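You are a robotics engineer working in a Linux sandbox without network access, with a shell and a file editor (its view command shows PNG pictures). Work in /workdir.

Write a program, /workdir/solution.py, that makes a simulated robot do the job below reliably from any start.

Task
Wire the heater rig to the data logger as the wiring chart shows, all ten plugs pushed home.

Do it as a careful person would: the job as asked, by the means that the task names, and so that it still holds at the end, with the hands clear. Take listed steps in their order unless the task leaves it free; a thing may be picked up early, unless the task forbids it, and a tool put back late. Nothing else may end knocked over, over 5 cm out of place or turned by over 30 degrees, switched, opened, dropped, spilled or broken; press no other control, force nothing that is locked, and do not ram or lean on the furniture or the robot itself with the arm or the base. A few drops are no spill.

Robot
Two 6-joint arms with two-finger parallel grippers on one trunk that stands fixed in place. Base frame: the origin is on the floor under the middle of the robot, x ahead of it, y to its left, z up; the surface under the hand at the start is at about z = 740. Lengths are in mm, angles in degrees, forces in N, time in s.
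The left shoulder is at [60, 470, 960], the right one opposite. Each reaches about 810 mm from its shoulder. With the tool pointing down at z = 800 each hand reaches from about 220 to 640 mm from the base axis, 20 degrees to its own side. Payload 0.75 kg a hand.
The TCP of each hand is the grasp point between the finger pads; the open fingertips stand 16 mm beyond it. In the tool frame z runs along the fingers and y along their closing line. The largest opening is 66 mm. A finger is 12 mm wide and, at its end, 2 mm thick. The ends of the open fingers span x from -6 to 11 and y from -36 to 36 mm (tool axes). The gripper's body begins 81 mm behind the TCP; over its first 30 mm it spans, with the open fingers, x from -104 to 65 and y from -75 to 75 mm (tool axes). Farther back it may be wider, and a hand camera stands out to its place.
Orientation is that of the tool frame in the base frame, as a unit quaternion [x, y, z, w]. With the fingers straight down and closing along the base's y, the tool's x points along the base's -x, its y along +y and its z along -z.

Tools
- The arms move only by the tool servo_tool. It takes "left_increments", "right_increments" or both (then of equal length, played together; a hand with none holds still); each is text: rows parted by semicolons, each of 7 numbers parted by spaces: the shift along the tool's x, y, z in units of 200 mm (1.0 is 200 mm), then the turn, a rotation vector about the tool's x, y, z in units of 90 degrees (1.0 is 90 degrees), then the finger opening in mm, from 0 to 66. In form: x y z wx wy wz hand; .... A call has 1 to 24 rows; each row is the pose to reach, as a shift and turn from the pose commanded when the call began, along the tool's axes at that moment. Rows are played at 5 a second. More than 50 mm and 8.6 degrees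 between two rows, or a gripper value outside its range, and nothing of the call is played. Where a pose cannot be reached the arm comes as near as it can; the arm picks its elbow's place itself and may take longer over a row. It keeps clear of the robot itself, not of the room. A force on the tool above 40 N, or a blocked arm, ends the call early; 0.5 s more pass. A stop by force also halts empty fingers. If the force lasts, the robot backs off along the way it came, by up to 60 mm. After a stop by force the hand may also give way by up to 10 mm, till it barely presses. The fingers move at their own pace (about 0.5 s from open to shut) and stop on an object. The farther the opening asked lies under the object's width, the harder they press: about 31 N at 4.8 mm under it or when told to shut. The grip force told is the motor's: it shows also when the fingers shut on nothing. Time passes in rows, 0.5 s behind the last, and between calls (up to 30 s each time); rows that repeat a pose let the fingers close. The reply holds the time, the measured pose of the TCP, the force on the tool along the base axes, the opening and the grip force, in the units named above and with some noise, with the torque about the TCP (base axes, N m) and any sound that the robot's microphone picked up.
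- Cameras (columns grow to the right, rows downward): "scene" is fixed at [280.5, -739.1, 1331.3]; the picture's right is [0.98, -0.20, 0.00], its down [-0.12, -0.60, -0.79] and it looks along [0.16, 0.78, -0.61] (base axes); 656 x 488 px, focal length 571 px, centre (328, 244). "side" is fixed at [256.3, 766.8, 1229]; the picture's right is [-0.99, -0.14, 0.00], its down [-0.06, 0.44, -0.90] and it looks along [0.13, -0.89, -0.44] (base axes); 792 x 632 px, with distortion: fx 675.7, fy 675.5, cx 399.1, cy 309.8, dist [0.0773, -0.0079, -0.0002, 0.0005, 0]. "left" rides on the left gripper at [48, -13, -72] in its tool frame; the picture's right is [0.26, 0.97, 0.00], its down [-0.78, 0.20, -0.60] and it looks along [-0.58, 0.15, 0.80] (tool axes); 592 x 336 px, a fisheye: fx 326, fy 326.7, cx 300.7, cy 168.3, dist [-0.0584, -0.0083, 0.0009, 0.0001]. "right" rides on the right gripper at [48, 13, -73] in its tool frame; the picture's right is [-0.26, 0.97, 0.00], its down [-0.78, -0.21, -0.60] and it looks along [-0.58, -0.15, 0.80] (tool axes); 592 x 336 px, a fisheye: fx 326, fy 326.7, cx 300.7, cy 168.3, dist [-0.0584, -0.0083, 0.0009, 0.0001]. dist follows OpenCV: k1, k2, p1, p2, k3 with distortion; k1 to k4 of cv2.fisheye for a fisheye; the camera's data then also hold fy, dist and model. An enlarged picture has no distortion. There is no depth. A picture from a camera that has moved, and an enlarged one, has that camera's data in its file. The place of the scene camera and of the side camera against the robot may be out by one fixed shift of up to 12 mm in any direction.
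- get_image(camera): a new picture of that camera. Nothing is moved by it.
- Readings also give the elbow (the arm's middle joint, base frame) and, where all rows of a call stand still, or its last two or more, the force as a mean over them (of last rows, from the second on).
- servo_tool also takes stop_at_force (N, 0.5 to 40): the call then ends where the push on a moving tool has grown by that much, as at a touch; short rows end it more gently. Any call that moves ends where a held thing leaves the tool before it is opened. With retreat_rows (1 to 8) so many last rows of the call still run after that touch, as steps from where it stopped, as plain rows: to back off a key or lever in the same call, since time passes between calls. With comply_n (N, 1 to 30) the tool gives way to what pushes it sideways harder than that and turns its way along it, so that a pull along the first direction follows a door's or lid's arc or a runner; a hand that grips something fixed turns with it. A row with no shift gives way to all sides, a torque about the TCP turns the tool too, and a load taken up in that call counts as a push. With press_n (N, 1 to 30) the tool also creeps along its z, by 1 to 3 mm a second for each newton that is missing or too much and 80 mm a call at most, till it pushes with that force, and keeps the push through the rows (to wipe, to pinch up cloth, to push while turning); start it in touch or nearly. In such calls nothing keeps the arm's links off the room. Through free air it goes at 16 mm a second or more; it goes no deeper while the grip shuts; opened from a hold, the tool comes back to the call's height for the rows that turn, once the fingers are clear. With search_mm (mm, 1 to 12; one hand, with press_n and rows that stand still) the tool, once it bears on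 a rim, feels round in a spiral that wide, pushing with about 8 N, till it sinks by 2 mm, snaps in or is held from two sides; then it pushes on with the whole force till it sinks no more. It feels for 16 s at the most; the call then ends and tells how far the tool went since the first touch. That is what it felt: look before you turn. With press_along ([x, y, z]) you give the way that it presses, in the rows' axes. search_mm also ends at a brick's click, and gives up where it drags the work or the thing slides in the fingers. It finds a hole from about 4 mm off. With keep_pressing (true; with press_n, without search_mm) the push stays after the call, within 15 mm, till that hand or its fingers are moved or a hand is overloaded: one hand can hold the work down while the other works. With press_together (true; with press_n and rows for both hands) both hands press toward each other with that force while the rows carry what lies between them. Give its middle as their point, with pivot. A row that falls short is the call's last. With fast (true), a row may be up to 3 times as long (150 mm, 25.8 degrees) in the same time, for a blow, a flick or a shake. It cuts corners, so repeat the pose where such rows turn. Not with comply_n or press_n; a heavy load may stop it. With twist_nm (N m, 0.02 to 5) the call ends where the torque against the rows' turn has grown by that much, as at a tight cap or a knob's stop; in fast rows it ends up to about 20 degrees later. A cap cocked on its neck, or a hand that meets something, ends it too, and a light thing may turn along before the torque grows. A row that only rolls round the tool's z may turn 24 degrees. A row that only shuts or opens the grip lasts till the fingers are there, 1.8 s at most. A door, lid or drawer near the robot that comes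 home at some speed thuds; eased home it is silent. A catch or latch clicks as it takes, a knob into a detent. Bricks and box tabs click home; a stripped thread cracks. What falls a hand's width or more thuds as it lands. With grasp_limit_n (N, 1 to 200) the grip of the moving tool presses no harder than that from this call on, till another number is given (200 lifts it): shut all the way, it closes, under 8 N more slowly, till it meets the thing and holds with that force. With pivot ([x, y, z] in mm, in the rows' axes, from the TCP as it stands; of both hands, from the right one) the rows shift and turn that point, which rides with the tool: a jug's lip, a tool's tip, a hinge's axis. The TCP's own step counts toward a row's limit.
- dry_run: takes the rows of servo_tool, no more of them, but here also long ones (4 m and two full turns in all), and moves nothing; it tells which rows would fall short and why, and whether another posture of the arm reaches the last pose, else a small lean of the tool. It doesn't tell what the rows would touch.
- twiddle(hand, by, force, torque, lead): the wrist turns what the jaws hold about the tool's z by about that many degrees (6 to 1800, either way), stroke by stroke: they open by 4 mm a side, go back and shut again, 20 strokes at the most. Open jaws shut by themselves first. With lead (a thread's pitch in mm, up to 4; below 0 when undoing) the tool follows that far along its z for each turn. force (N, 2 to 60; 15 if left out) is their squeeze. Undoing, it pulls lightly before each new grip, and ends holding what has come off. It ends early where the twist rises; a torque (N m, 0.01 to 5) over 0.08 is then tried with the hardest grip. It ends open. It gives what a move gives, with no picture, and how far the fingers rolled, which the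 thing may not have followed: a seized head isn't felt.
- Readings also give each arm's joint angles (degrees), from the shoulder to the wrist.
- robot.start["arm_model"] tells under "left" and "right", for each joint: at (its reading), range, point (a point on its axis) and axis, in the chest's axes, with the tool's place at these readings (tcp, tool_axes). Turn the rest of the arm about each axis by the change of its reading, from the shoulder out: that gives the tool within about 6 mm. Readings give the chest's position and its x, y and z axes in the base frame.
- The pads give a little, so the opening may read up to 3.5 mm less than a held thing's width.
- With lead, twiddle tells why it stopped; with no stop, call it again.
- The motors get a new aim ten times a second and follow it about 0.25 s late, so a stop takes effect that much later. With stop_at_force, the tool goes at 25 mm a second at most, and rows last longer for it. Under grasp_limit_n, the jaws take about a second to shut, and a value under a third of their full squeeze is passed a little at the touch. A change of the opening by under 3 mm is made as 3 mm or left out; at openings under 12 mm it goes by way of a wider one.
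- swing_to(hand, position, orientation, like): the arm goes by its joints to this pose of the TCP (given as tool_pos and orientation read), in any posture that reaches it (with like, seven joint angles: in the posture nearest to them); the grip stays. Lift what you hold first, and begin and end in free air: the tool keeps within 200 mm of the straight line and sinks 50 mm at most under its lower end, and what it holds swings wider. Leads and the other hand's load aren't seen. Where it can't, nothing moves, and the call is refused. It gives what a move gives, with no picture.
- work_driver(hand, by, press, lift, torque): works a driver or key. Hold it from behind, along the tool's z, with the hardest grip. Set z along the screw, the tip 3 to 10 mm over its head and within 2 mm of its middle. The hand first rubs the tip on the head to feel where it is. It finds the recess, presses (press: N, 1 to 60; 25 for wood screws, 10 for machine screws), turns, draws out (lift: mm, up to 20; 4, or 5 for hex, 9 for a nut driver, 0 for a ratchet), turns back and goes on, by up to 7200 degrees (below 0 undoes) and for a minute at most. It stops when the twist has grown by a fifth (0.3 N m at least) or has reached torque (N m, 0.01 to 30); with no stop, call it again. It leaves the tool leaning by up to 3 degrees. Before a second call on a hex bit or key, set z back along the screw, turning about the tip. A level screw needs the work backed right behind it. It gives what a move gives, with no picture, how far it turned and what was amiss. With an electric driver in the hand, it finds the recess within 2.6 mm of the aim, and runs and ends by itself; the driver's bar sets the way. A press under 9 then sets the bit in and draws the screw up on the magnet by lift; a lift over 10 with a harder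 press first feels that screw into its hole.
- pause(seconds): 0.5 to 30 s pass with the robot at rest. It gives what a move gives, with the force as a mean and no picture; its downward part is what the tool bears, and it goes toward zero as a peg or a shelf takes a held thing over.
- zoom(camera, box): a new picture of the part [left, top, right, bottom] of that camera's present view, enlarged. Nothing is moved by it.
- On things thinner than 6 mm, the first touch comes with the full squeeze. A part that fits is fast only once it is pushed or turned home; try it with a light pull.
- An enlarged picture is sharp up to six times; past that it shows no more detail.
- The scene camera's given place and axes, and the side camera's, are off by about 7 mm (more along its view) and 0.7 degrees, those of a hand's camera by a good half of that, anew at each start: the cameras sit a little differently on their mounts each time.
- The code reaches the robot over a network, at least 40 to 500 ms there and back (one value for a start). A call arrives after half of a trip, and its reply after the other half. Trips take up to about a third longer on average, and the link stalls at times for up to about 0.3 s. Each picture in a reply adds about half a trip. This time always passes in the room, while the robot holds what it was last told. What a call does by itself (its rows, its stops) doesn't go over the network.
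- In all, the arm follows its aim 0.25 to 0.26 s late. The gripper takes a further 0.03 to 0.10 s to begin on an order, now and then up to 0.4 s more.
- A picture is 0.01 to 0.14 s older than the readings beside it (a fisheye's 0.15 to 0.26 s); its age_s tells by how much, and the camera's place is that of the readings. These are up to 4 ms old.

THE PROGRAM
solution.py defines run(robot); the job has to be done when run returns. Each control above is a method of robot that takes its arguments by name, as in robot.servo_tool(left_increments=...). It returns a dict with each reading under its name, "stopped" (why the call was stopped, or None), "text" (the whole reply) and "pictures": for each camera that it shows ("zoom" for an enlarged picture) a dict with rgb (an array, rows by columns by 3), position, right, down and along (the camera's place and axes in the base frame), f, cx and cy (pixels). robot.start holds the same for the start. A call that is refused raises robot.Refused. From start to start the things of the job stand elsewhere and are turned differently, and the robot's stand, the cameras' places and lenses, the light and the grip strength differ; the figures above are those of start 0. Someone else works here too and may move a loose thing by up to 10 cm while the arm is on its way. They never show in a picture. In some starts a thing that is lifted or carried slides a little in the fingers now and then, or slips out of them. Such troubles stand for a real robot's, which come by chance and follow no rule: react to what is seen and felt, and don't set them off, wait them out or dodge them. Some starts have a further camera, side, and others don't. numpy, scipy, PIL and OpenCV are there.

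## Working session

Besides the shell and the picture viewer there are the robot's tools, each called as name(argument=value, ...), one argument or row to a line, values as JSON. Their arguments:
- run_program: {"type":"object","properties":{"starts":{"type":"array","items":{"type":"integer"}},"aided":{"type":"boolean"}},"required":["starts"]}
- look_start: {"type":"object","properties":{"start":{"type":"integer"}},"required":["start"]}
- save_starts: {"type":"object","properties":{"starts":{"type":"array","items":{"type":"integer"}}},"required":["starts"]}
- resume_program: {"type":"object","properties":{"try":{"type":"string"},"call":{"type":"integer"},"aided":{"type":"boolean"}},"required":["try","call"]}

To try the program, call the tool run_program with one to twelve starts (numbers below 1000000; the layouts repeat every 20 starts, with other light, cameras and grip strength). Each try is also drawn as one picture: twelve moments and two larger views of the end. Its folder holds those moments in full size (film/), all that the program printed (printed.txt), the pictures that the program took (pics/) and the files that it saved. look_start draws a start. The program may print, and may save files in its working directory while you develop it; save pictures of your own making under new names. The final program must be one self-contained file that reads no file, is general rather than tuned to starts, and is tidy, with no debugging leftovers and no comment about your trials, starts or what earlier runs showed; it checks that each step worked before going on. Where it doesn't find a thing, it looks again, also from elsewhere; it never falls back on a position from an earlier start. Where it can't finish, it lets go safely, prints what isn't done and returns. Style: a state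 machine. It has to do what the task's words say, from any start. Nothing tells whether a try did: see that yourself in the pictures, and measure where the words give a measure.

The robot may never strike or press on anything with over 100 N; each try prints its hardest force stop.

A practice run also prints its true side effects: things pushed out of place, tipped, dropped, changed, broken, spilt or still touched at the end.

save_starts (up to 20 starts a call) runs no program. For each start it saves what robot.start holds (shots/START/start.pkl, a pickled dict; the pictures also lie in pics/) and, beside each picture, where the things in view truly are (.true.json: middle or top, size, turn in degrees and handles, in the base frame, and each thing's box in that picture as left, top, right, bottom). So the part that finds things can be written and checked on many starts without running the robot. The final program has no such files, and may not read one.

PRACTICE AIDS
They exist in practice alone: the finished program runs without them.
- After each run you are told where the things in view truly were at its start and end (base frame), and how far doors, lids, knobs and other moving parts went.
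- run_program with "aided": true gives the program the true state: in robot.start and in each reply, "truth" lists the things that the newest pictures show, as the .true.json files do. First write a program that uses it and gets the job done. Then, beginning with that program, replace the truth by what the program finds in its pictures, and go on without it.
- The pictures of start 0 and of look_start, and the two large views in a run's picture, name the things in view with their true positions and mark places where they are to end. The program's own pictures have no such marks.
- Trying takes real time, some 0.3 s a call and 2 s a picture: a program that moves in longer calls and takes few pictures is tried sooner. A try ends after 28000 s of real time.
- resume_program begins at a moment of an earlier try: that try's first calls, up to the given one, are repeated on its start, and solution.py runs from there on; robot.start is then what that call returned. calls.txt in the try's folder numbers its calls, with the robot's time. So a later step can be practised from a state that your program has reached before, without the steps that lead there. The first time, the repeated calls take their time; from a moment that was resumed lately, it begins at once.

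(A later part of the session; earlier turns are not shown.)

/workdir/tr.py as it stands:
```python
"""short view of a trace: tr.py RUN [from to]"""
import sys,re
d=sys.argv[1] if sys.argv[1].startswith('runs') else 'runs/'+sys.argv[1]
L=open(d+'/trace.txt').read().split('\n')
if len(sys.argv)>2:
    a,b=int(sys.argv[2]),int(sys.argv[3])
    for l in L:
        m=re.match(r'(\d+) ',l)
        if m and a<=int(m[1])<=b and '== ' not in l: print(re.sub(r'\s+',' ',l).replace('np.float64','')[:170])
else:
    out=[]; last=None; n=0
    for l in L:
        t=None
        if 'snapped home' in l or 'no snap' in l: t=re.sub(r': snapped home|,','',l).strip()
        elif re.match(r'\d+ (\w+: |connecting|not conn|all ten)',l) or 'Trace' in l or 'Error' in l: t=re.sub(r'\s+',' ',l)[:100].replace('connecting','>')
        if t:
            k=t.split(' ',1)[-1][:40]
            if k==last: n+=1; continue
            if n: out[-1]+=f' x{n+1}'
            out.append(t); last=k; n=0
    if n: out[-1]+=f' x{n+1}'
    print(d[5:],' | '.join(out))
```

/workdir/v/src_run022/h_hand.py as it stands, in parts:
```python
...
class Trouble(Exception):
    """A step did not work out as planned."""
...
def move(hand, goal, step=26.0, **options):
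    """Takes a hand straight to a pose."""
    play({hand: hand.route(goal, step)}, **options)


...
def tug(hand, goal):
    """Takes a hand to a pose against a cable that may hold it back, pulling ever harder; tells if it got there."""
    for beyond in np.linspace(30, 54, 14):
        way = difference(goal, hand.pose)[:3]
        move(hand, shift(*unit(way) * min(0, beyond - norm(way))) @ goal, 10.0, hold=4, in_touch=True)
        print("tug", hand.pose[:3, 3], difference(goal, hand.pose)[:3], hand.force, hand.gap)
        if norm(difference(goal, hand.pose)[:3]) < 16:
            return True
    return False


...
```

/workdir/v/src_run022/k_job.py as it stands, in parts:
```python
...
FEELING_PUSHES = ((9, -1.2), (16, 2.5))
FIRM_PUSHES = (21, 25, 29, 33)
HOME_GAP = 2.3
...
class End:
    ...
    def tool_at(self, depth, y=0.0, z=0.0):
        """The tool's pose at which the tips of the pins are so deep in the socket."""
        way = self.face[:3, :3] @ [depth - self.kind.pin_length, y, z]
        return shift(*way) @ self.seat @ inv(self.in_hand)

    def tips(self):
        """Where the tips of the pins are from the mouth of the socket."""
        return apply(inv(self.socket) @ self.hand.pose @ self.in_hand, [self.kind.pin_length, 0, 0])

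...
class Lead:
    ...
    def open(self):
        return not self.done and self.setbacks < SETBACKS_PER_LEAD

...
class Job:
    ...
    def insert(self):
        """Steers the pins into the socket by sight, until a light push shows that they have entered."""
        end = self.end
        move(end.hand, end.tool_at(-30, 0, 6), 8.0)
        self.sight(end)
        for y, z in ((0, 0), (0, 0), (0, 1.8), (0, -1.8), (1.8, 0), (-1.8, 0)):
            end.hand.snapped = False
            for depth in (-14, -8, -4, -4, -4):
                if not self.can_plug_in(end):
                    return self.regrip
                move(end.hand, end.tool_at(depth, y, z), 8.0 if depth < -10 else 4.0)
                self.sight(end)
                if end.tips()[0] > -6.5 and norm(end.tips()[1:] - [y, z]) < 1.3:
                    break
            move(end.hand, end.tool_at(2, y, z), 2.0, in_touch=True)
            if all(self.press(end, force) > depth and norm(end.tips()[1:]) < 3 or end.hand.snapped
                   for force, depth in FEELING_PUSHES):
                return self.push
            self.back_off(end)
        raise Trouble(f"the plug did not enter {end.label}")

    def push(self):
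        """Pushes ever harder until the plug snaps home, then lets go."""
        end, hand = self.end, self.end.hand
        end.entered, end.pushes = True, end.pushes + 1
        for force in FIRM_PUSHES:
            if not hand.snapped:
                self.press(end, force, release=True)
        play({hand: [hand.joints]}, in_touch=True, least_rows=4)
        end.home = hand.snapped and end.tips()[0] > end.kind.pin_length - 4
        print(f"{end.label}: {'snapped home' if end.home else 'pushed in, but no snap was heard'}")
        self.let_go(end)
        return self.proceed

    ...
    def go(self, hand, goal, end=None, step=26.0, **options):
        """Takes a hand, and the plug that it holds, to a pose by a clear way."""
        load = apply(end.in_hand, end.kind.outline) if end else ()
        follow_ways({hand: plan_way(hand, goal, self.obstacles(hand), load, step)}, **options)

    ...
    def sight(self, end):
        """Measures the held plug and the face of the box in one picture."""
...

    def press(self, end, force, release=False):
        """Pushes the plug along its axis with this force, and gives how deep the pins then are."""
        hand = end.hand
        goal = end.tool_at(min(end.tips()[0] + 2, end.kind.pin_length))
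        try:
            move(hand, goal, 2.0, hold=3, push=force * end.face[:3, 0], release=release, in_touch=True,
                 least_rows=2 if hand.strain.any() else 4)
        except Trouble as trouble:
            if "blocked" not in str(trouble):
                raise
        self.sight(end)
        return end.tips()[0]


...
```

```bash
cd /workdir; python - <<'E'
import re
def sub(path, old, new, n=1):
    s=open(path).read(); assert s.count(old)==n,(path,old,s.count(old)); open(path,'w').write(s.replace(old,new))
sub('src/h_hand.py','np.linspace(30, 54, 14)','np.minimum(np.arange(32, 76, 2), 54)')
K='src/k_job.py'
sub(K,'FIRM_PUSHES = (21, 25, 29, 33)','FIRM_PUSHES = (21, 25, 29, 33, 33)')
sub(K,'''        """Pushes ever harder until the plug snaps home, then lets go."""''','''        """Pushes ever harder until the plug snaps, once more to seat it fully, then lets go."""''')
sub(K,'''            if not hand.snapped:
                self.press(end, force, release=True)
''','''            latched = hand.snapped
            self.press(end, force, release=True)
            if latched:
                break
''')
sub(K,'''        move(end.hand, end.tool_at(-30, 0, 6), 8.0)
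        self.sight(end)
''','''        self.aim(end, -30, 0, 6)
''')
sub(K,'''                move(end.hand, end.tool_at(depth, y, z), 8.0 if depth < -10 else 4.0)
                self.sight(end)
''','''                self.aim(end, depth, y, z)
''')
sub(K,'''    def press(self, end, force, release=False):''','''    def aim(self, end, depth, y, z):
        """Brings the pins to a place in front of the socket, and measures where they have got to."""
        move(end.hand, end.tool_at(depth, y, z), 8.0 if depth < -10 else 4.0)
        self.sight(end)
        if abs(end.tips()[1] - y) > 7.5:
            raise Trouble(f"something holds back the plug for {end.label}")

    def press(self, end, force, release=False):''')
E
rm -rf v/src_dev8; cp -r src v/src_dev8
cat src/*.py xdev.py > solution.py; python -c "import solution"; grep -n "print" src/*.py
```

```text
src/h_hand.py:205:        print("tug", hand.pose[:3, 3], difference(goal, hand.pose)[:3], hand.force, hand.gap)
src/j_bench.py:122:    def footprints(self, plug):
src/j_bench.py:149:        crowd = sum(np.sqrt(busy(points).mean()) for points in self.footprints(plug))
src/k_job.py:133:                print(f"{state.__name__}: {trouble}")
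src/k_job.py:193:        print(f"connecting {self.lead}")
src/k_job.py:262:                print("brush", centre, way, round(first), round(reach), round(last), tilt, yaw)
src/k_job.py:267:                print("swept", difference(stop, hand.pose)[:3], hand.force)
src/k_job.py:286:            print("moves", round(followed), round(slack), [round(norm((a.middle - b.middle)[:2])) for a, b in matched(before, plugs)])
src/k_job.py:342:        print(f"{end.label}: {'snapped home' if end.home else 'pushed in, but no snap was heard'}")
src/k_job.py:432:        print("not connected: " + ", ".join(undone) if undone else "all ten plugs are home")
src/k_job.py:650:            print(end.label, "gap", round(gap, 1), round(share, 2), count, round(colours[-1], 2))
src/k_job.py:711:        print(f"grip {best[0]:.1f} {list(vars(best[1]).values())} roll 0", plug.middle, angles(plug.pose))
src/k_job.py:730:            print("near", round(share, 2), untwist(inv(plug.pose) @ pose))
src/k_job.py:745:        print('down', round(sunk, 1), difference(grip.above(plug, 0), hand.pose)[:3], hand.force)
src/k_job.py:786:        print("spot", spot[:3, 3], angles(spot))
src/k_job.py:861:            print("wide", round(share, 2), round(wide[1], 2))
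src/k_job.py:867:        if np.abs(slid).max() > 2.5: print("slid", slid)
src/k_job.py:882:        print(end.label, end.tips(), round(end.share, 2), count, end.hand.force)
```

run_program(
  starts=[121,141,120,140,177,197,104,105,107,109,113,114],
  aided=false,
)

```text
start 121: the program ran to its end; ended at 719 s after 486 calls; force stops 0; side effects: none; picture: runs/023_start121/film.png
truly, at the start (base frame, mm): thermocouple lead middle [268.0, -32.0, 742.0]; thermocouple plug middle [265.0, 218.0, 746.0], turned 1.0 degrees; thermocouple plug middle [271.0, -281.0, 746.0], turned -179.0 degrees; thermocouple lead middle [332.0, -119.0, 743.0]; thermocouple plug middle [322.0, 130.0, 746.0], turned 0.0 degrees; thermocouple plug middle [376.0, -363.0, 746.0], turned -164.0 degrees; thermocouple lead middle [368.0, -16.0, 742.0]; thermocouple plug middle [382.0, 232.0, 746.0], turned -3.0 degrees; thermocouple plug middle [403.0, -258.0, 746.0], turned -157.0 degrees; heater lead middle [349.0, -209.0, 743.0]; heater plug middle [385.0, 30.0, 746.0], turned 3.0 degrees; heater plug middle [305.0, -451.0, 746.0], turned 171.0 degrees; fan lead middle [461.0, 6.0, 742.0]; fan plug middle [480.0, 255.0, 746.0], turned -4.0 degrees; fan plug middle [444.0, -243.0, 746.0], turned 176.0 degrees; wiring chart middle [696.0, -136.0, 906.0], turned -91.0 degrees
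truly, at the end (base frame, mm): thermocouple lead middle [346.0, -33.0, 756.0]; thermocouple plug middle [472.0, 70.0, 776.0], turned -90.0 degrees; thermocouple plug middle [472.0, -130.0, 776.0], turned -90.0 degrees; thermocouple lead middle [376.0, -16.0, 757.0]; thermocouple plug middle [472.0, 160.0, 776.0], turned -90.0 degrees; thermocouple plug middle [472.0, -175.0, 776.0], turned -90.0 degrees; thermocouple lead middle [377.0, -58.0, 753.0]; thermocouple plug middle [472.0, 115.0, 776.0], turned -90.0 degrees; thermocouple plug middle [472.0, -220.0, 776.0], turned -89.0 degrees; heater lead middle [377.0, -135.0, 755.0]; heater plug middle [471.0, 25.0, 776.0], turned -90.0 degrees; heater plug middle [470.0, -310.0, 776.0], turned -90.0 degrees; fan lead middle [413.0, -92.0, 754.0]; fan plug middle [473.0, -20.0, 776.0], turned -90.0 degrees; fan plug middle [473.0, -265.0, 776.0], turned -90.0 degrees; wiring chart middle [696.0, -136.0, 906.0], turned -91.0 degrees
home 10 setbacks 0 real s 1285

start 141: the program ran to its end; ended at 1011 s after 524 calls; force stops 0; side effects: none; picture: runs/023_start141/film.png
truly, at the start (base frame, mm): thermocouple lead middle [268.0, -32.0, 742.0]; thermocouple plug middle [265.0, 218.0, 746.0], turned 1.0 degrees; thermocouple plug middle [271.0, -281.0, 746.0], turned -179.0 degrees; thermocouple lead middle [332.0, -119.0, 743.0]; thermocouple plug middle [322.0, 130.0, 746.0], turned 0.0 degrees; thermocouple plug middle [376.0, -363.0, 746.0], turned -164.0 degrees; thermocouple lead middle [368.0, -16.0, 742.0]; thermocouple plug middle [382.0, 232.0, 746.0], turned -3.0 degrees; thermocouple plug middle [403.0, -258.0, 746.0], turned -157.0 degrees; heater lead middle [349.0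, -209.0, 743.0]; heater plug middle [385.0, 30.0, 746.0], turned 3.0 degrees; heater plug middle [305.0, -451.0, 746.0], turned 171.0 degrees; fan lead middle [461.0, 6.0, 742.0]; fan plug middle [480.0, 255.0, 746.0], turned -4.0 degrees; fan plug middle [444.0, -243.0, 746.0], turned 176.0 degrees; wiring chart middle [696.0, -136.0, 906.0], turned -91.0 degrees
truly, at the end (base frame, mm): thermocouple lead middle [346.0, -32.0, 756.0]; thermocouple plug middle [472.0, 70.0, 776.0], turned -90.0 degrees; thermocouple plug middle [472.0, -130.0, 776.0], turned -90.0 degrees; thermocouple lead middle [376.0, -18.0, 756.0]; thermocouple plug middle [472.0, 160.0, 776.0], turned -90.0 degrees; thermocouple plug middle [472.0, -175.0, 776.0], turned -90.0 degrees; thermocouple lead middle [410.0, -57.0, 760.0]; thermocouple plug middle [472.0, 114.0, 776.0], turned -88.0 degrees; thermocouple plug middle [472.0, -220.0, 776.0], turned -90.0 degrees; heater lead middle [384.0, -141.0, 752.0]; heater plug middle [471.0, 25.0, 776.0], turned -90.0 degrees; heater plug middle [471.0, -310.0, 776.0], turned -90.0 degrees; fan lead middle [407.0, -102.0, 759.0]; fan plug middle [473.0, -20.0, 776.0], turned -90.0 degrees; fan plug middle [473.0, -265.0, 776.0], turned -90.0 degrees; wiring chart middle [696.0, -136.0, 906.0], turned -91.0 degrees
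home 10 setbacks 2 real s 1693

start 120: the program ran to its end; ended at 1175 s after 694 calls; force stops 1, the hardest at 40 N; side effects: none; picture: runs/023_start120/film.png
truly, at the start (base frame, mm): thermocouple lead middle [314.0, -8.0, 742.0]; thermocouple plug middle [312.0, 242.0, 746.0], turned 0.0 degrees; thermocouple plug middle [315.0, -257.0, 746.0], turned -180.0 degrees; thermocouple lead middle [350.0, -82.0, 742.0]; thermocouple plug middle [358.0, 167.0, 746.0], turned 1.0 degrees; thermocouple plug middle [330.0, -330.0, 746.0], turned 175.0 degrees; thermocouple lead middle [395.0, 32.0, 742.0]; thermocouple plug middle [375.0, 280.0, 746.0], turned 4.0 degrees; thermocouple plug middle [412.0, -217.0, 746.0], turned -176.0 degrees; heater lead middle [438.0, -86.0, 743.0]; heater plug middle [491.0, 147.0, 746.0], turned -10.0 degrees; heater plug middle [425.0, -328.0, 746.0], turned 173.0 degrees; fan lead middle [459.0, 65.0, 742.0]; fan plug middle [450.0, 315.0, 746.0], turned 2.0 degrees; fan plug middle [471.0, -184.0, 746.0], turned -178.0 degrees
truly, at the end (base frame, mm): thermocouple lead middle [396.0, 18.0, 756.0]; thermocouple plug middle [522.0, 120.0, 776.0], turned -90.0 degrees; thermocouple plug middle [522.0, -80.0, 776.0], turned -90.0 degrees; thermocouple lead middle [421.0, 42.0, 756.0]; thermocouple plug middle [522.0, 210.0, 776.0], turned -90.0 degrees; thermocouple plug middle [522.0, -125.0, 776.0], turned -90.0 degrees; thermocouple lead middle [471.0, -12.0, 752.0]; thermocouple plug middle [522.0, 165.0, 776.0], turned -90.0 degrees; thermocouple plug middle [522.0, -170.0, 776.0], turned -90.0 degrees; heater lead middle [439.0, -82.0, 756.0]; heater plug middle [521.0, 75.0, 776.0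], turned -90.0 degrees; heater plug middle [520.0, -260.0, 775.0], turned -91.0 degrees; fan lead middle [459.0, -76.0, 756.0]; fan plug middle [523.0, 30.0, 776.0], turned -90.0 degrees; fan plug middle [523.0, -215.0, 776.0], turned -90.0 degrees; antistatic foam pad middle [370.0, -720.0, 810.0]
home 10 setbacks 5 real s 2051

start 140: the program ran to its end; ended at 853 s after 510 calls; force stops 0; side effects: none; picture: runs/023_start140/film.png
truly, at the start (base frame, mm): thermocouple lead middle [314.0, -8.0, 742.0]; thermocouple plug middle [312.0, 242.0, 746.0], turned 0.0 degrees; thermocouple plug middle [315.0, -257.0, 746.0], turned -180.0 degrees; thermocouple lead middle [350.0, -82.0, 742.0]; thermocouple plug middle [358.0, 167.0, 746.0], turned 1.0 degrees; thermocouple plug middle [330.0, -330.0, 746.0], turned 175.0 degrees; thermocouple lead middle [395.0, 32.0, 742.0]; thermocouple plug middle [375.0, 280.0, 746.0], turned 4.0 degrees; thermocouple plug middle [412.0, -217.0, 746.0], turned -176.0 degrees; heater lead middle [438.0, -86.0, 743.0]; heater plug middle [491.0, 147.0, 746.0], turned -10.0 degrees; heater plug middle [425.0, -328.0, 746.0], turned 173.0 degrees; fan lead middle [459.0, 65.0, 742.0]; fan plug middle [450.0, 315.0, 746.0], turned 2.0 degrees; fan plug middle [471.0, -184.0, 746.0], turned -178.0 degrees; wiring chart middle [748.0, -107.0, 906.0], turned -88.0 degrees
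truly, at the end (base frame, mm): thermocouple lead middle [396.0, 17.0, 756.0]; thermocouple plug middle [522.0, 120.0, 776.0], turned -90.0 degrees; thermocouple plug middle [522.0, -80.0, 776.0], turned -90.0 degrees; thermocouple lead middle [421.0, 43.0, 759.0]; thermocouple plug middle [522.0, 210.0, 776.0], turned -90.0 degrees; thermocouple plug middle [522.0, -125.0, 776.0], turned -90.0 degrees; thermocouple lead middle [426.0, 6.0, 752.0]; thermocouple plug middle [522.0, 165.0, 776.0], turned -90.0 degrees; thermocouple plug middle [522.0, -170.0, 776.0], turned -90.0 degrees; heater lead middle [440.0, -72.0, 757.0]; heater plug middle [521.0, 75.0, 776.0], turned -90.0 degrees; heater plug middle [520.0, -260.0, 776.0], turned -91.0 degrees; fan lead middle [430.0, -53.0, 755.0]; fan plug middle [523.0, 30.0, 776.0], turned -90.0 degrees; fan plug middle [523.0, -215.0, 776.0], turned -90.0 degrees; antistatic foam pad middle [370.0, -720.0, 810.0]
home 10 setbacks 3 real s 1523

start 177: the program ran to its end; ended at 1030 s after 552 calls; force stops 0; side effects: none; picture: runs/023_start177/film.png
truly, at the start (base frame, mm): thermocouple lead middle [329.0, 13.0, 742.0]; thermocouple plug middle [320.0, 263.0, 746.0], turned 2.0 degrees; thermocouple plug middle [338.0, -236.0, 746.0], turned -178.0 degrees; thermocouple lead middle [372.0, -119.0, 742.0]; thermocouple plug middle [383.0, 130.0, 746.0], turned -2.0 degrees; thermocouple plug middle [364.0, -368.0, 746.0], turned 178.0 degrees; thermocouple lead middle [417.0, 5.0, 742.0]; thermocouple plug middle [429.0, 255.0, 746.0], turned -3.0 degrees; thermocouple plug middle [404.0, -243.0, 746.0], turned 177.0 degrees; heater lead middle [532.0, -186.0, 742.0]; heater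 plug middle [510.0, 61.0, 746.0], turned 5.0 degrees; heater plug middle [554.0, -433.0, 746.0], turned -175.0 degrees; fan lead middle [481.0, 53.0, 742.0]; fan plug middle [467.0, 302.0, 746.0], turned 3.0 degrees; fan plug middle [498.0, -197.0, 746.0], turned -177.0 degrees
truly, at the end (base frame, mm): thermocouple lead middle [396.0, 18.0, 756.0]; thermocouple plug middle [522.0, 120.0, 776.0], turned -90.0 degrees; thermocouple plug middle [522.0, -80.0, 776.0], turned -90.0 degrees; thermocouple lead middle [420.0, 43.0, 756.0]; thermocouple plug middle [522.0, 210.0, 776.0], turned -90.0 degrees; thermocouple plug middle [522.0, -125.0, 776.0], turned -90.0 degrees; thermocouple lead middle [422.0, -3.0, 754.0]; thermocouple plug middle [522.0, 165.0, 776.0], turned -90.0 degrees; thermocouple plug middle [522.0, -170.0, 776.0], turned -90.0 degrees; heater lead middle [441.0, -98.0, 757.0]; heater plug middle [521.0, 75.0, 776.0], turned -90.0 degrees; heater plug middle [521.0, -260.0, 776.0], turned -90.0 degrees; fan lead middle [423.0, -61.0, 757.0]; fan plug middle [523.0, 30.0, 776.0], turned -90.0 degrees; fan plug middle [523.0, -215.0, 776.0], turned -90.0 degrees; antistatic foam pad middle [370.0, -720.0, 810.0]
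home 10 setbacks 1 real s 1515

start 197: the program ran to its end; ended at 927 s after 530 calls; force stops 0; side effects: none; picture: runs/023_start197/film.png
truly, at the start (base frame, mm): thermocouple lead middle [329.0, 13.0, 742.0]; thermocouple plug middle [320.0, 263.0, 746.0], turned 2.0 degrees; thermocouple plug middle [338.0, -236.0, 746.0], turned -178.0 degrees; thermocouple lead middle [372.0, -119.0, 742.0]; thermocouple plug middle [383.0, 130.0, 746.0], turned -2.0 degrees; thermocouple plug middle [364.0, -368.0, 746.0], turned 178.0 degrees; thermocouple lead middle [417.0, 5.0, 742.0]; thermocouple plug middle [429.0, 255.0, 746.0], turned -3.0 degrees; thermocouple plug middle [404.0, -243.0, 746.0], turned 177.0 degrees; heater lead middle [532.0, -186.0, 742.0]; heater plug middle [510.0, 61.0, 746.0], turned 5.0 degrees; heater plug middle [554.0, -433.0, 746.0], turned -175.0 degrees; fan lead middle [481.0, 53.0, 742.0]; fan plug middle [467.0, 302.0, 746.0], turned 3.0 degrees; fan plug middle [498.0, -197.0, 746.0], turned -177.0 degrees
truly, at the end (base frame, mm): thermocouple lead middle [396.0, 19.0, 756.0]; thermocouple plug middle [522.0, 120.0, 776.0], turned -90.0 degrees; thermocouple plug middle [522.0, -80.0, 776.0], turned -90.0 degrees; thermocouple lead middle [419.0, 44.0, 756.0]; thermocouple plug middle [522.0, 210.0, 776.0], turned -90.0 degrees; thermocouple plug middle [521.0, -125.0, 776.0], turned -90.0 degrees; thermocouple lead middle [422.0, -4.0, 754.0]; thermocouple plug middle [522.0, 165.0, 776.0], turned -90.0 degrees; thermocouple plug middle [522.0, -170.0, 776.0], turned -90.0 degrees; heater lead middle [443.0, -101.0, 757.0]; heater plug middle [521.0, 75.0, 776.0], turned -89.0 degrees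; heater plug middle [521.0, -260.0, 776.0], turned -90.0 degrees; fan lead middle [423.0, -66.0, 756.0]; fan plug middle [523.0, 30.0, 776.0], turned -90.0 degrees; fan plug middle [523.0, -215.0, 776.0], turned -90.0 degrees; antistatic foam pad middle [370.0, -720.0, 810.0]
home 10 setbacks 1 real s 1464

start 104: the program ran to its end; ended at 796 s after 511 calls; force stops 0; side effects: none; picture: runs/023_start104/film.png
truly, at the start (base frame, mm): thermocouple lead middle [324.0, 25.0, 742.0]; thermocouple plug middle [319.0, 275.0, 746.0], turned 1.0 degrees; thermocouple plug middle [328.0, -224.0, 746.0], turned -179.0 degrees; thermocouple lead middle [356.0, -104.0, 742.0]; thermocouple plug middle [373.0, 145.0, 746.0], turned -4.0 degrees; thermocouple plug middle [340.0, -353.0, 746.0], turned 176.0 degrees; thermocouple lead middle [419.0, 21.0, 742.0]; thermocouple plug middle [428.0, 269.0, 746.0], turned -10.0 degrees; thermocouple plug middle [414.0, -228.0, 746.0], turned 178.0 degrees; heater lead middle [440.0, -73.0, 742.0]; heater plug middle [438.0, 175.0, 746.0], turned 4.0 degrees; heater plug middle [443.0, -321.0, 746.0], turned -179.0 degrees; fan lead middle [493.0, -62.0, 742.0]; fan plug middle [509.0, 187.0, 746.0], turned -3.0 degrees; fan plug middle [479.0, -312.0, 746.0], turned 177.0 degrees
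truly, at the end (base frame, mm): thermocouple lead middle [396.0, 18.0, 756.0]; thermocouple plug middle [522.0, 120.0, 776.0], turned -90.0 degrees; thermocouple plug middle [522.0, -80.0, 776.0], turned -90.0 degrees; thermocouple lead middle [422.0, 40.0, 755.0]; thermocouple plug middle [522.0, 210.0, 776.0], turned -90.0 degrees; thermocouple plug middle [522.0, -125.0, 776.0], turned -90.0 degrees; thermocouple lead middle [424.0, -9.0, 754.0]; thermocouple plug middle [522.0, 165.0, 776.0], turned -90.0 degrees; thermocouple plug middle [522.0, -170.0, 776.0], turned -90.0 degrees; heater lead middle [439.0, -90.0, 752.0]; heater plug middle [521.0, 75.0, 776.0], turned -90.0 degrees; heater plug middle [521.0, -260.0, 776.0], turned -90.0 degrees; fan lead middle [424.0, -54.0, 760.0]; fan plug middle [523.0, 30.0, 776.0], turned -90.0 degrees; fan plug middle [523.0, -215.0, 776.0], turned -90.0 degrees; antistatic foam pad middle [370.0, -720.0, 810.0]
home 10 setbacks 0 real s 1304

start 105: the program ran to its end; ended at 832 s after 516 calls; force stops 0; side effects: none; picture: runs/023_start105/film.png
truly, at the start (base frame, mm): thermocouple lead middle [324.0, 63.0, 742.0]; thermocouple plug middle [329.0, 312.0, 746.0], turned -1.0 degrees; thermocouple plug middle [319.0, -187.0, 746.0], turned 179.0 degrees; thermocouple lead middle [357.0, -64.0, 742.0]; thermocouple plug middle [364.0, 185.0, 746.0], turned -1.0 degrees; thermocouple plug middle [353.0, -313.0, 746.0], turned 179.0 degrees; thermocouple lead middle [390.0, 21.0, 742.0]; thermocouple plug middle [382.0, 270.0, 746.0], turned 2.0 degrees; thermocouple plug middle [395.0, -228.0, 746.0], turned -178.0 degrees; heater lead middle [512.0, -109.0, 742.0]; heater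 plug middle [484.0, 137.0, 746.0], turned 6.0 degrees; heater plug middle [540.0, -355.0, 746.0], turned -174.0 degrees; fan lead middle [487.0, 16.0, 742.0]; fan plug middle [464.0, 265.0, 746.0], turned 5.0 degrees; fan plug middle [511.0, -233.0, 746.0], turned -175.0 degrees
truly, at the end (base frame, mm): thermocouple lead middle [396.0, 17.0, 756.0]; thermocouple plug middle [522.0, 120.0, 776.0], turned -90.0 degrees; thermocouple plug middle [522.0, -80.0, 776.0], turned -90.0 degrees; thermocouple lead middle [421.0, 44.0, 758.0]; thermocouple plug middle [522.0, 210.0, 776.0], turned -90.0 degrees; thermocouple plug middle [522.0, -125.0, 776.0], turned -90.0 degrees; thermocouple lead middle [424.0, -5.0, 755.0]; thermocouple plug middle [522.0, 165.0, 776.0], turned -90.0 degrees; thermocouple plug middle [522.0, -170.0, 776.0], turned -90.0 degrees; heater lead middle [425.0, -89.0, 752.0]; heater plug middle [521.0, 75.0, 776.0], turned -90.0 degrees; heater plug middle [521.0, -260.0, 776.0], turned -90.0 degrees; fan lead middle [418.0, -67.0, 754.0]; fan plug middle [523.0, 30.0, 776.0], turned -90.0 degrees; fan plug middle [523.0, -215.0, 776.0], turned -90.0 degrees; antistatic foam pad middle [370.0, -720.0, 810.0]
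home 10 setbacks 0 real s 1326

start 107: the program ran to its end; ended at 830 s after 568 calls; force stops 0; side effects: none; picture: runs/023_start107/film.png
truly, at the start (base frame, mm): thermocouple lead middle [227.0, 49.0, 742.0]; thermocouple plug middle [227.0, 298.0, 746.0], turned 0.0 degrees; thermocouple plug middle [226.0, -201.0, 746.0], turned 180.0 degrees; thermocouple lead middle [248.0, -26.0, 742.0]; thermocouple plug middle [260.0, 222.0, 746.0], turned -3.0 degrees; thermocouple plug middle [237.0, -276.0, 746.0], turned 176.0 degrees; thermocouple lead middle [307.0, 79.0, 742.0]; thermocouple plug middle [312.0, 329.0, 746.0], turned -1.0 degrees; thermocouple plug middle [300.0, -170.0, 746.0], turned 179.0 degrees; heater lead middle [368.0, -111.0, 743.0]; heater plug middle [389.0, 135.0, 747.0], turned -4.0 degrees; heater plug middle [346.0, -358.0, 746.0], turned 175.0 degrees; fan lead middle [388.0, 2.0, 742.0]; fan plug middle [377.0, 252.0, 746.0], turned 3.0 degrees; fan plug middle [402.0, -247.0, 746.0], turned -177.0 degrees; wiring chart middle [652.0, -124.0, 906.0], turned -89.0 degrees
truly, at the end (base frame, mm): thermocouple lead middle [296.0, 18.0, 756.0]; thermocouple plug middle [422.0, 120.0, 776.0], turned -90.0 degrees; thermocouple plug middle [422.0, -80.0, 776.0], turned -90.0 degrees; thermocouple lead middle [322.0, 40.0, 755.0]; thermocouple plug middle [422.0, 210.0, 776.0], turned -90.0 degrees; thermocouple plug middle [422.0, -125.0, 776.0], turned -90.0 degrees; thermocouple lead middle [322.0, -5.0, 755.0]; thermocouple plug middle [422.0, 165.0, 776.0], turned -90.0 degrees; thermocouple plug middle [422.0, -170.0, 776.0], turned -90.0 degrees; heater lead middle [338.0, -109.0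, 753.0]; heater plug middle [421.0, 75.0, 776.0], turned -90.0 degrees; heater plug middle [421.0, -260.0, 776.0], turned -90.0 degrees; fan lead middle [337.0, -61.0, 757.0]; fan plug middle [423.0, 30.0, 776.0], turned -90.0 degrees; fan plug middle [423.0, -215.0, 776.0], turned -90.0 degrees; wiring chart middle [652.0, -124.0, 906.0], turned -89.0 degrees
home 10 setbacks 0 real s 1298

start 109: the program ran to its end; ended at 822 s after 517 calls; force stops 0; side effects: none; picture: runs/023_start109/film.png
truly, at the start (base frame, mm): thermocouple lead middle [279.0, 6.0, 742.0]; thermocouple plug middle [286.0, 255.0, 746.0], turned -1.0 degrees; thermocouple plug middle [273.0, -243.0, 746.0], turned 178.0 degrees; thermocouple lead middle [317.0, -113.0, 742.0]; thermocouple plug middle [322.0, 136.0, 746.0], turned -1.0 degrees; thermocouple plug middle [315.0, -363.0, 746.0], turned 179.0 degrees; thermocouple lead middle [343.0, 33.0, 742.0]; thermocouple plug middle [342.0, 283.0, 746.0], turned 0.0 degrees; thermocouple plug middle [342.0, -216.0, 746.0], turned -180.0 degrees; heater lead middle [440.0, -129.0, 742.0]; heater plug middle [453.0, 118.0, 746.0], turned -3.0 degrees; heater plug middle [431.0, -377.0, 746.0], turned 177.0 degrees; fan lead middle [468.0, 77.0, 742.0]; fan plug middle [485.0, 326.0, 746.0], turned -4.0 degrees; fan plug middle [454.0, -173.0, 746.0], turned 177.0 degrees; wiring chart middle [703.0, 17.0, 906.0], turned -93.0 degrees
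truly, at the end (base frame, mm): thermocouple lead middle [346.0, 20.0, 756.0]; thermocouple plug middle [472.0, 120.0, 776.0], turned -90.0 degrees; thermocouple plug middle [472.0, -80.0, 776.0], turned -90.0 degrees; thermocouple lead middle [372.0, 44.0, 755.0]; thermocouple plug middle [472.0, 210.0, 776.0], turned -90.0 degrees; thermocouple plug middle [472.0, -125.0, 776.0], turned -90.0 degrees; thermocouple lead middle [371.0, -3.0, 755.0]; thermocouple plug middle [472.0, 165.0, 776.0], turned -90.0 degrees; thermocouple plug middle [472.0, -170.0, 776.0], turned -90.0 degrees; heater lead middle [405.0, -89.0, 760.0]; heater plug middle [471.0, 75.0, 776.0], turned -91.0 degrees; heater plug middle [469.0, -259.0, 776.0], turned -93.0 degrees; fan lead middle [383.0, -63.0, 751.0]; fan plug middle [473.0, 30.0, 776.0], turned -90.0 degrees; fan plug middle [473.0, -215.0, 776.0], turned -89.0 degrees; antistatic foam pad middle [320.0, -720.0, 810.0]
home 10 setbacks 2 real s 1433

start 113: the program ran to its end; ended at 824 s after 498 calls; force stops 0; side effects: none; picture: runs/023_start113/film.png
truly, at the start (base frame, mm): thermocouple lead middle [248.0, -23.0, 742.0]; thermocouple plug middle [255.0, 227.0, 746.0], turned -2.0 degrees; thermocouple plug middle [240.0, -272.0, 746.0], turned 178.0 degrees; thermocouple lead middle [358.0, -177.0, 743.0]; thermocouple plug middle [396.0, 69.0, 747.0], turned -11.0 degrees; thermocouple plug middle [331.0, -424.0, 746.0], turned 173.0 degrees; thermocouple lead middle [342.0, -83.0, 743.0]; thermocouple plug middle [327.0, 163.0, 746.0], turned 8.0 degrees; thermocouple plug middle [361.0, -328.0, 746.0], turned 179.0 degrees; heater lead middle [397.0, -207.0, 744.0]; heater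 plug middle [341.0, 34.0, 749.0], turned 13.0 degrees; heater plug middle [452.0, -449.0, 746.0], turned -167.0 degrees; fan lead middle [379.0, -64.0, 743.0]; fan plug middle [374.0, 184.0, 746.0], turned 1.0 degrees; fan plug middle [397.0, -310.0, 746.0], turned -167.0 degrees; wiring chart middle [655.0, -105.0, 906.0], turned -88.0 degrees
truly, at the end (base frame, mm): thermocouple lead middle [322.0, -6.0, 758.0]; thermocouple plug middle [422.0, 160.0, 776.0], turned -90.0 degrees; thermocouple plug middle [422.0, -175.0, 776.0], turned -90.0 degrees; thermocouple lead middle [343.0, -64.0, 755.0]; thermocouple plug middle [422.0, 115.0, 776.0], turned -90.0 degrees; thermocouple plug middle [422.0, -220.0, 776.0], turned -90.0 degrees; thermocouple lead middle [338.0, -45.0, 757.0]; thermocouple plug middle [422.0, 70.0, 776.0], turned -90.0 degrees; thermocouple plug middle [422.0, -130.0, 776.0], turned -90.0 degrees; heater lead middle [350.0, -129.0, 762.0]; heater plug middle [421.0, 25.0, 776.0], turned -90.0 degrees; heater plug middle [421.0, -310.0, 776.0], turned -90.0 degrees; fan lead middle [358.0, -97.0, 755.0]; fan plug middle [423.0, -20.0, 776.0], turned -91.0 degrees; fan plug middle [423.0, -265.0, 776.0], turned -90.0 degrees; wiring chart middle [655.0, -105.0, 906.0], turned -88.0 degrees
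home 10 setbacks 0 real s 1406

start 114: the program ran to its end; ended at 805 s after 535 calls; force stops 0; side effects: none; picture: runs/023_start114/film.png
truly, at the start (base frame, mm): thermocouple lead middle [219.0, -45.0, 742.0]; thermocouple plug middle [216.0, 204.0, 746.0], turned 1.0 degrees; thermocouple plug middle [223.0, -295.0, 746.0], turned -179.0 degrees; thermocouple lead middle [290.0, -74.0, 742.0]; thermocouple plug middle [283.0, 175.0, 746.0], turned 2.0 degrees; thermocouple plug middle [299.0, -324.0, 746.0], turned -178.0 degrees; thermocouple lead middle [323.0, 81.0, 742.0]; thermocouple plug middle [344.0, 330.0, 746.0], turned -5.0 degrees; thermocouple plug middle [320.0, -168.0, 746.0], turned -174.0 degrees; heater lead middle [359.0, -163.0, 742.0]; heater plug middle [350.0, 85.0, 746.0], turned 2.0 degrees; heater plug middle [367.0, -410.0, 746.0], turned -178.0 degrees; fan lead middle [415.0, 83.0, 743.0]; fan plug middle [456.0, 329.0, 746.0], turned -9.0 degrees; fan plug middle [376.0, -164.0, 746.0], turned 171.0 degrees; wiring chart middle [654.0, 6.0, 906.0], turned -87.0 degrees
truly, at the end (base frame, mm): thermocouple lead middle [296.0, 21.0, 756.0]; thermocouple plug middle [422.0, 120.0, 776.0], turned -90.0 degrees; thermocouple plug middle [422.0, -80.0, 776.0], turned -90.0 degrees; thermocouple lead middle [323.0, 39.0, 757.0]; thermocouple plug middle [422.0, 210.0, 776.0], turned -90.0 degrees; thermocouple plug middle [422.0, -125.0, 776.0], turned -90.0 degrees; thermocouple lead middle [323.0, -1.0, 754.0]; thermocouple plug middle [422.0, 165.0, 776.0], turned -90.0 degrees; thermocouple plug middle [422.0, -170.0, 776.0], turned -90.0 degrees; heater lead middle [324.0, -89.0,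 754.0]; heater plug middle [421.0, 75.0, 776.0], turned -90.0 degrees; heater plug middle [421.0, -260.0, 776.0], turned -90.0 degrees; fan lead middle [314.0, -90.0, 752.0]; fan plug middle [423.0, 30.0, 776.0], turned -90.0 degrees; fan plug middle [423.0, -215.0, 776.0], turned -90.0 degrees; antistatic foam pad middle [400.0, -717.0, 813.0]
home 10 setbacks 0 real s 1373
```

```bash
cd /workdir; for s in 109 120 140 141 121 177 197; do python tr.py 023_start$s; echo; done; for s in 109 120 140 121; do echo $s; grep -E "^[0-9]+ 24 V" runs/023_start$s/trace.txt | tail -12 | cut -c1-100; done
```

```text
023_start109 44 > FAN to TACHO | 92 TACHO | 113 FAN | 123 > HEATER to 24 V | 167 HEATER | 192 24 V | 202 > FIN to CH 3 | 238 insert: something holds back the plug for CH 3 | 269 brush: stopped in row 10 (right hand): the force on the tool changed by as much as was asked; th | 305 CH 3 | 330 FIN | 340 > BASE to CH 2 | 388 BASE | 413 CH 2 | 423 > AIR to CH 1 | 466 CH 1 | 489 AIR | 515 all ten plugs are home

023_start120 46 > FAN to TACHO | 92 TACHO | 117 FAN | 127 > HEATER to 24 V | 172 HEATER | 197 24 V | 207 > FIN to CH 3 | 245 insert: something holds back the plug for CH 3 | 248 carry: stopped in row 5 (right hand): the arm was blocked (hand on something outside); the comma | 308 insert: the plug for CH 3 is not seen in the fingers x2 | 388 CH 3: pushed in but no snap was heard | 412 push: stopped in row 6 (right hand): the force on the tool passed its limit at 40 N (the reading | 476 CH 3 | 499 FIN | 509 > BASE to CH 2 | 560 BASE | 583 CH 2 | 593 > AIR to CH 1 | 637 CH 1 | 666 AIR | 692 all ten plugs are home

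023_start140 46 > FAN to TACHO | 90 TACHO | 113 FAN | 123 > HEATER to 24 V | 171 HEATER | 196 24 V | 206 > FIN to CH 3 | 244 insert: something holds back the plug for CH 3 x2 | 251 regrip: stopped in row 3 (right hand): the arm was blocked (hand on something outside); the comm | 297 CH 3 | 320 FIN | 330 > BASE to CH 2 | 380 BASE | 403 CH 2 | 413 > AIR to CH 1 | 457 CH 1 | 482 AIR | 508 all ten plugs are home

023_start141 46 > FAN to TACHO | 93 TACHO | 116 FAN | 130 > FIN to CH 3 | 182 FIN | 205 CH 3 | 215 > HEATER to 24 V | 257 insert: something holds back the plug for HEATER | 259 recover: the left hand cannot reach [431. 26. 797.] | 301 HEATER | 328 24 V | 338 > BASE to CH 2 | 386 BASE | 409 CH 2 | 419 > AIR to CH 1 | 467 CH 1 | 496 AIR | 522 all ten plugs are home

023_start121 46 > FAN to TACHO | 88 TACHO | 111 FAN | 123 > FIN to CH 3 | 183 FIN | 206 CH 3 | 216 > HEATER to 24 V | 269 HEATER | 294 24 V | 304 > BASE to CH 2 | 350 BASE | 375 CH 2 | 385 > AIR to CH 1 | 433 CH 1 | 458 AIR | 484 all ten plugs are home

023_start177 44 > HEATER to 24 V | 117 fetch: the fingers closed to 16.5 mm on the red plug | 157 24 V | 180 HEATER | 190 > FAN to TACHO | 238 TACHO | 276 FAN | 286 > FIN to CH 3 | 335 CH 3 | 358 FIN | 368 > BASE to CH 2 | 419 BASE | 444 CH 2 | 454 > AIR to CH 1 | 499 CH 1 | 524 AIR | 550 all ten plugs are home

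023_start197 44 > HEATER to 24 V | 143 24 V | 166 HEATER | 176 > FAN to TACHO | 219 TACHO | 242 FAN | 252 > FIN to CH 3 | 303 CH 3 | 332 FIN | 342 > BASE to CH 2 | 397 BASE | 419 push: the right hand cannot reach [ 522. -127. 795.] | 435 > AIR to CH 1 | 479 CH 1 | 502 AIR | 528 all ten plugs are home

109
174 24 V [-31.    0.3   6.1] 0.99 29 [-2.7 -1.9  3. ]
176 24 V [-14.7   0.    0.5] 0.9 32 [-4.5 -3.   1.2]
178 24 V [-8.1  1.3 -0.1] 0.84 35 [-4.9 -1.9  2.2]
180 24 V [-4.6 -0.8 -1.2] 0.89 24 [-4.9 -2.7  2.1]
182 24 V [-3.5  0.2  0.8] 0.87 26 [-2.2 -2.4  2.7]
185 24 V [3.5 0.3 0.1] 0.83 26 [-10.6  -2.    1.8]
187 24 V [ 5.8 -0.1 -0.6] 0.82 25 [-13.2  -0.3  -1.2]
189 24 V [ 9.   0.1 -0.7] 0.73 28 [-2.6 -2.8  3.3]
191 24 V [10.5  0.  -0.6] 0.68 31 [-1.7 -1.1  5.5]
192 24 V: snapped home
514 24 V gap 1.4 0.67 133 1.0
120
179 24 V [-31.5   1.    4.5] 0.96 0 [-3.7 -2.4  1.5]
181 24 V [-14.5  -1.   -0.2] 0.96 0 [-5.5 -1.3  1.7]
183 24 V [-9.3  0.8  0. ] 0.96 0 [-5.5 -3.   1.1]
185 24 V [-4.1  0.9 -0. ] 0.96 0 [-6.  -1.7  1.3]
188 24 V [ 4.3 -1.3 -0.5] 0.99 0 [-13.5  -1.4   0.2]
190 24 V [ 6.6 -0.6 -0.9] 0.94 10 [-12.8  -0.7  -0.5]
192 24 V [ 7.5 -0.1 -0.6] 0.93 12 [-6.4 -1.8  3.1]
194 24 V [10.1 -0.  -0.5] 0.86 24 [-2.5  0.6  2. ]
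196 24 V [10.6  0.1 -0.2] 0.82 27 [ -0.5   0.1 -10.1]
197 24 V: snapped home
691 24 V gap 1.3 0.68 149 1.0
140
178 24 V [-31.5   0.8   7.3] 0.96 29 [-4.5 -1.8  2.5]
180 24 V [-14.6   1.2  -0.1] 0.9 39 [-4.4 -2.   1.4]
182 24 V [-7.2 -1.1 -0.6] 0.93 20 [-4.9 -2.   2.2]
184 24 V [-4.2  0.7 -0.2] 0.89 27 [-4.9 -3.   1.5]
187 24 V [ 3.3 -0.6  0. ] 0.9 17 [-11.6  -2.   -0.3]
189 24 V [ 5.4  0.1 -0. ] 0.85 19 [-15.9  -0.6  -1.2]
191 24 V [ 7.1  0.1 -0.1] 0.82 23 [-6.8 -2.2  4.9]
193 24 V [10.7  0.1 -0.1] 0.76 32 [-0.7  0.1 -1. ]
195 24 V [10.7  0.1 -0.2] 0.74 30 [ 0.3  0.9 -7. ]
196 24 V: snapped home
507 24 V gap 1.3 0.78 129 1.0
121
276 24 V [-29.9  -0.7   6. ] 0.93 0 [-4.6 -1.6  1.1]
278 24 V [-14.6   1.6  -0.3] 0.93 0 [-4.4 -1.4  1.4]
280 24 V [-7.8 -0.2  0.1] 0.93 0 [-5.  -0.9  1.3]
282 24 V [-4.   0.5  0.2] 0.92 0 [-4.5 -1.6  2.5]
285 24 V [ 3.5 -0.2  0.6] 0.93 0 [-11.1  -1.   -0.1]
287 24 V [ 4.   0.1 -0. ] 0.91 0 [-18.4  -1.9  -0.4]
289 24 V [ 7.5 -0.1  0.3] 0.81 13 [-3.1 -0.1  2.3]
291 24 V [10.   0.3  0.2] 0.75 26 [ 1.8 -0.1  2.2]
293 24 V [10.9  0.2 -0.2] 0.75 27 [ 4.4 -0.6  1.8]
294 24 V: snapped home
483 24 V gap 0.3 0.75 146 1.0
```

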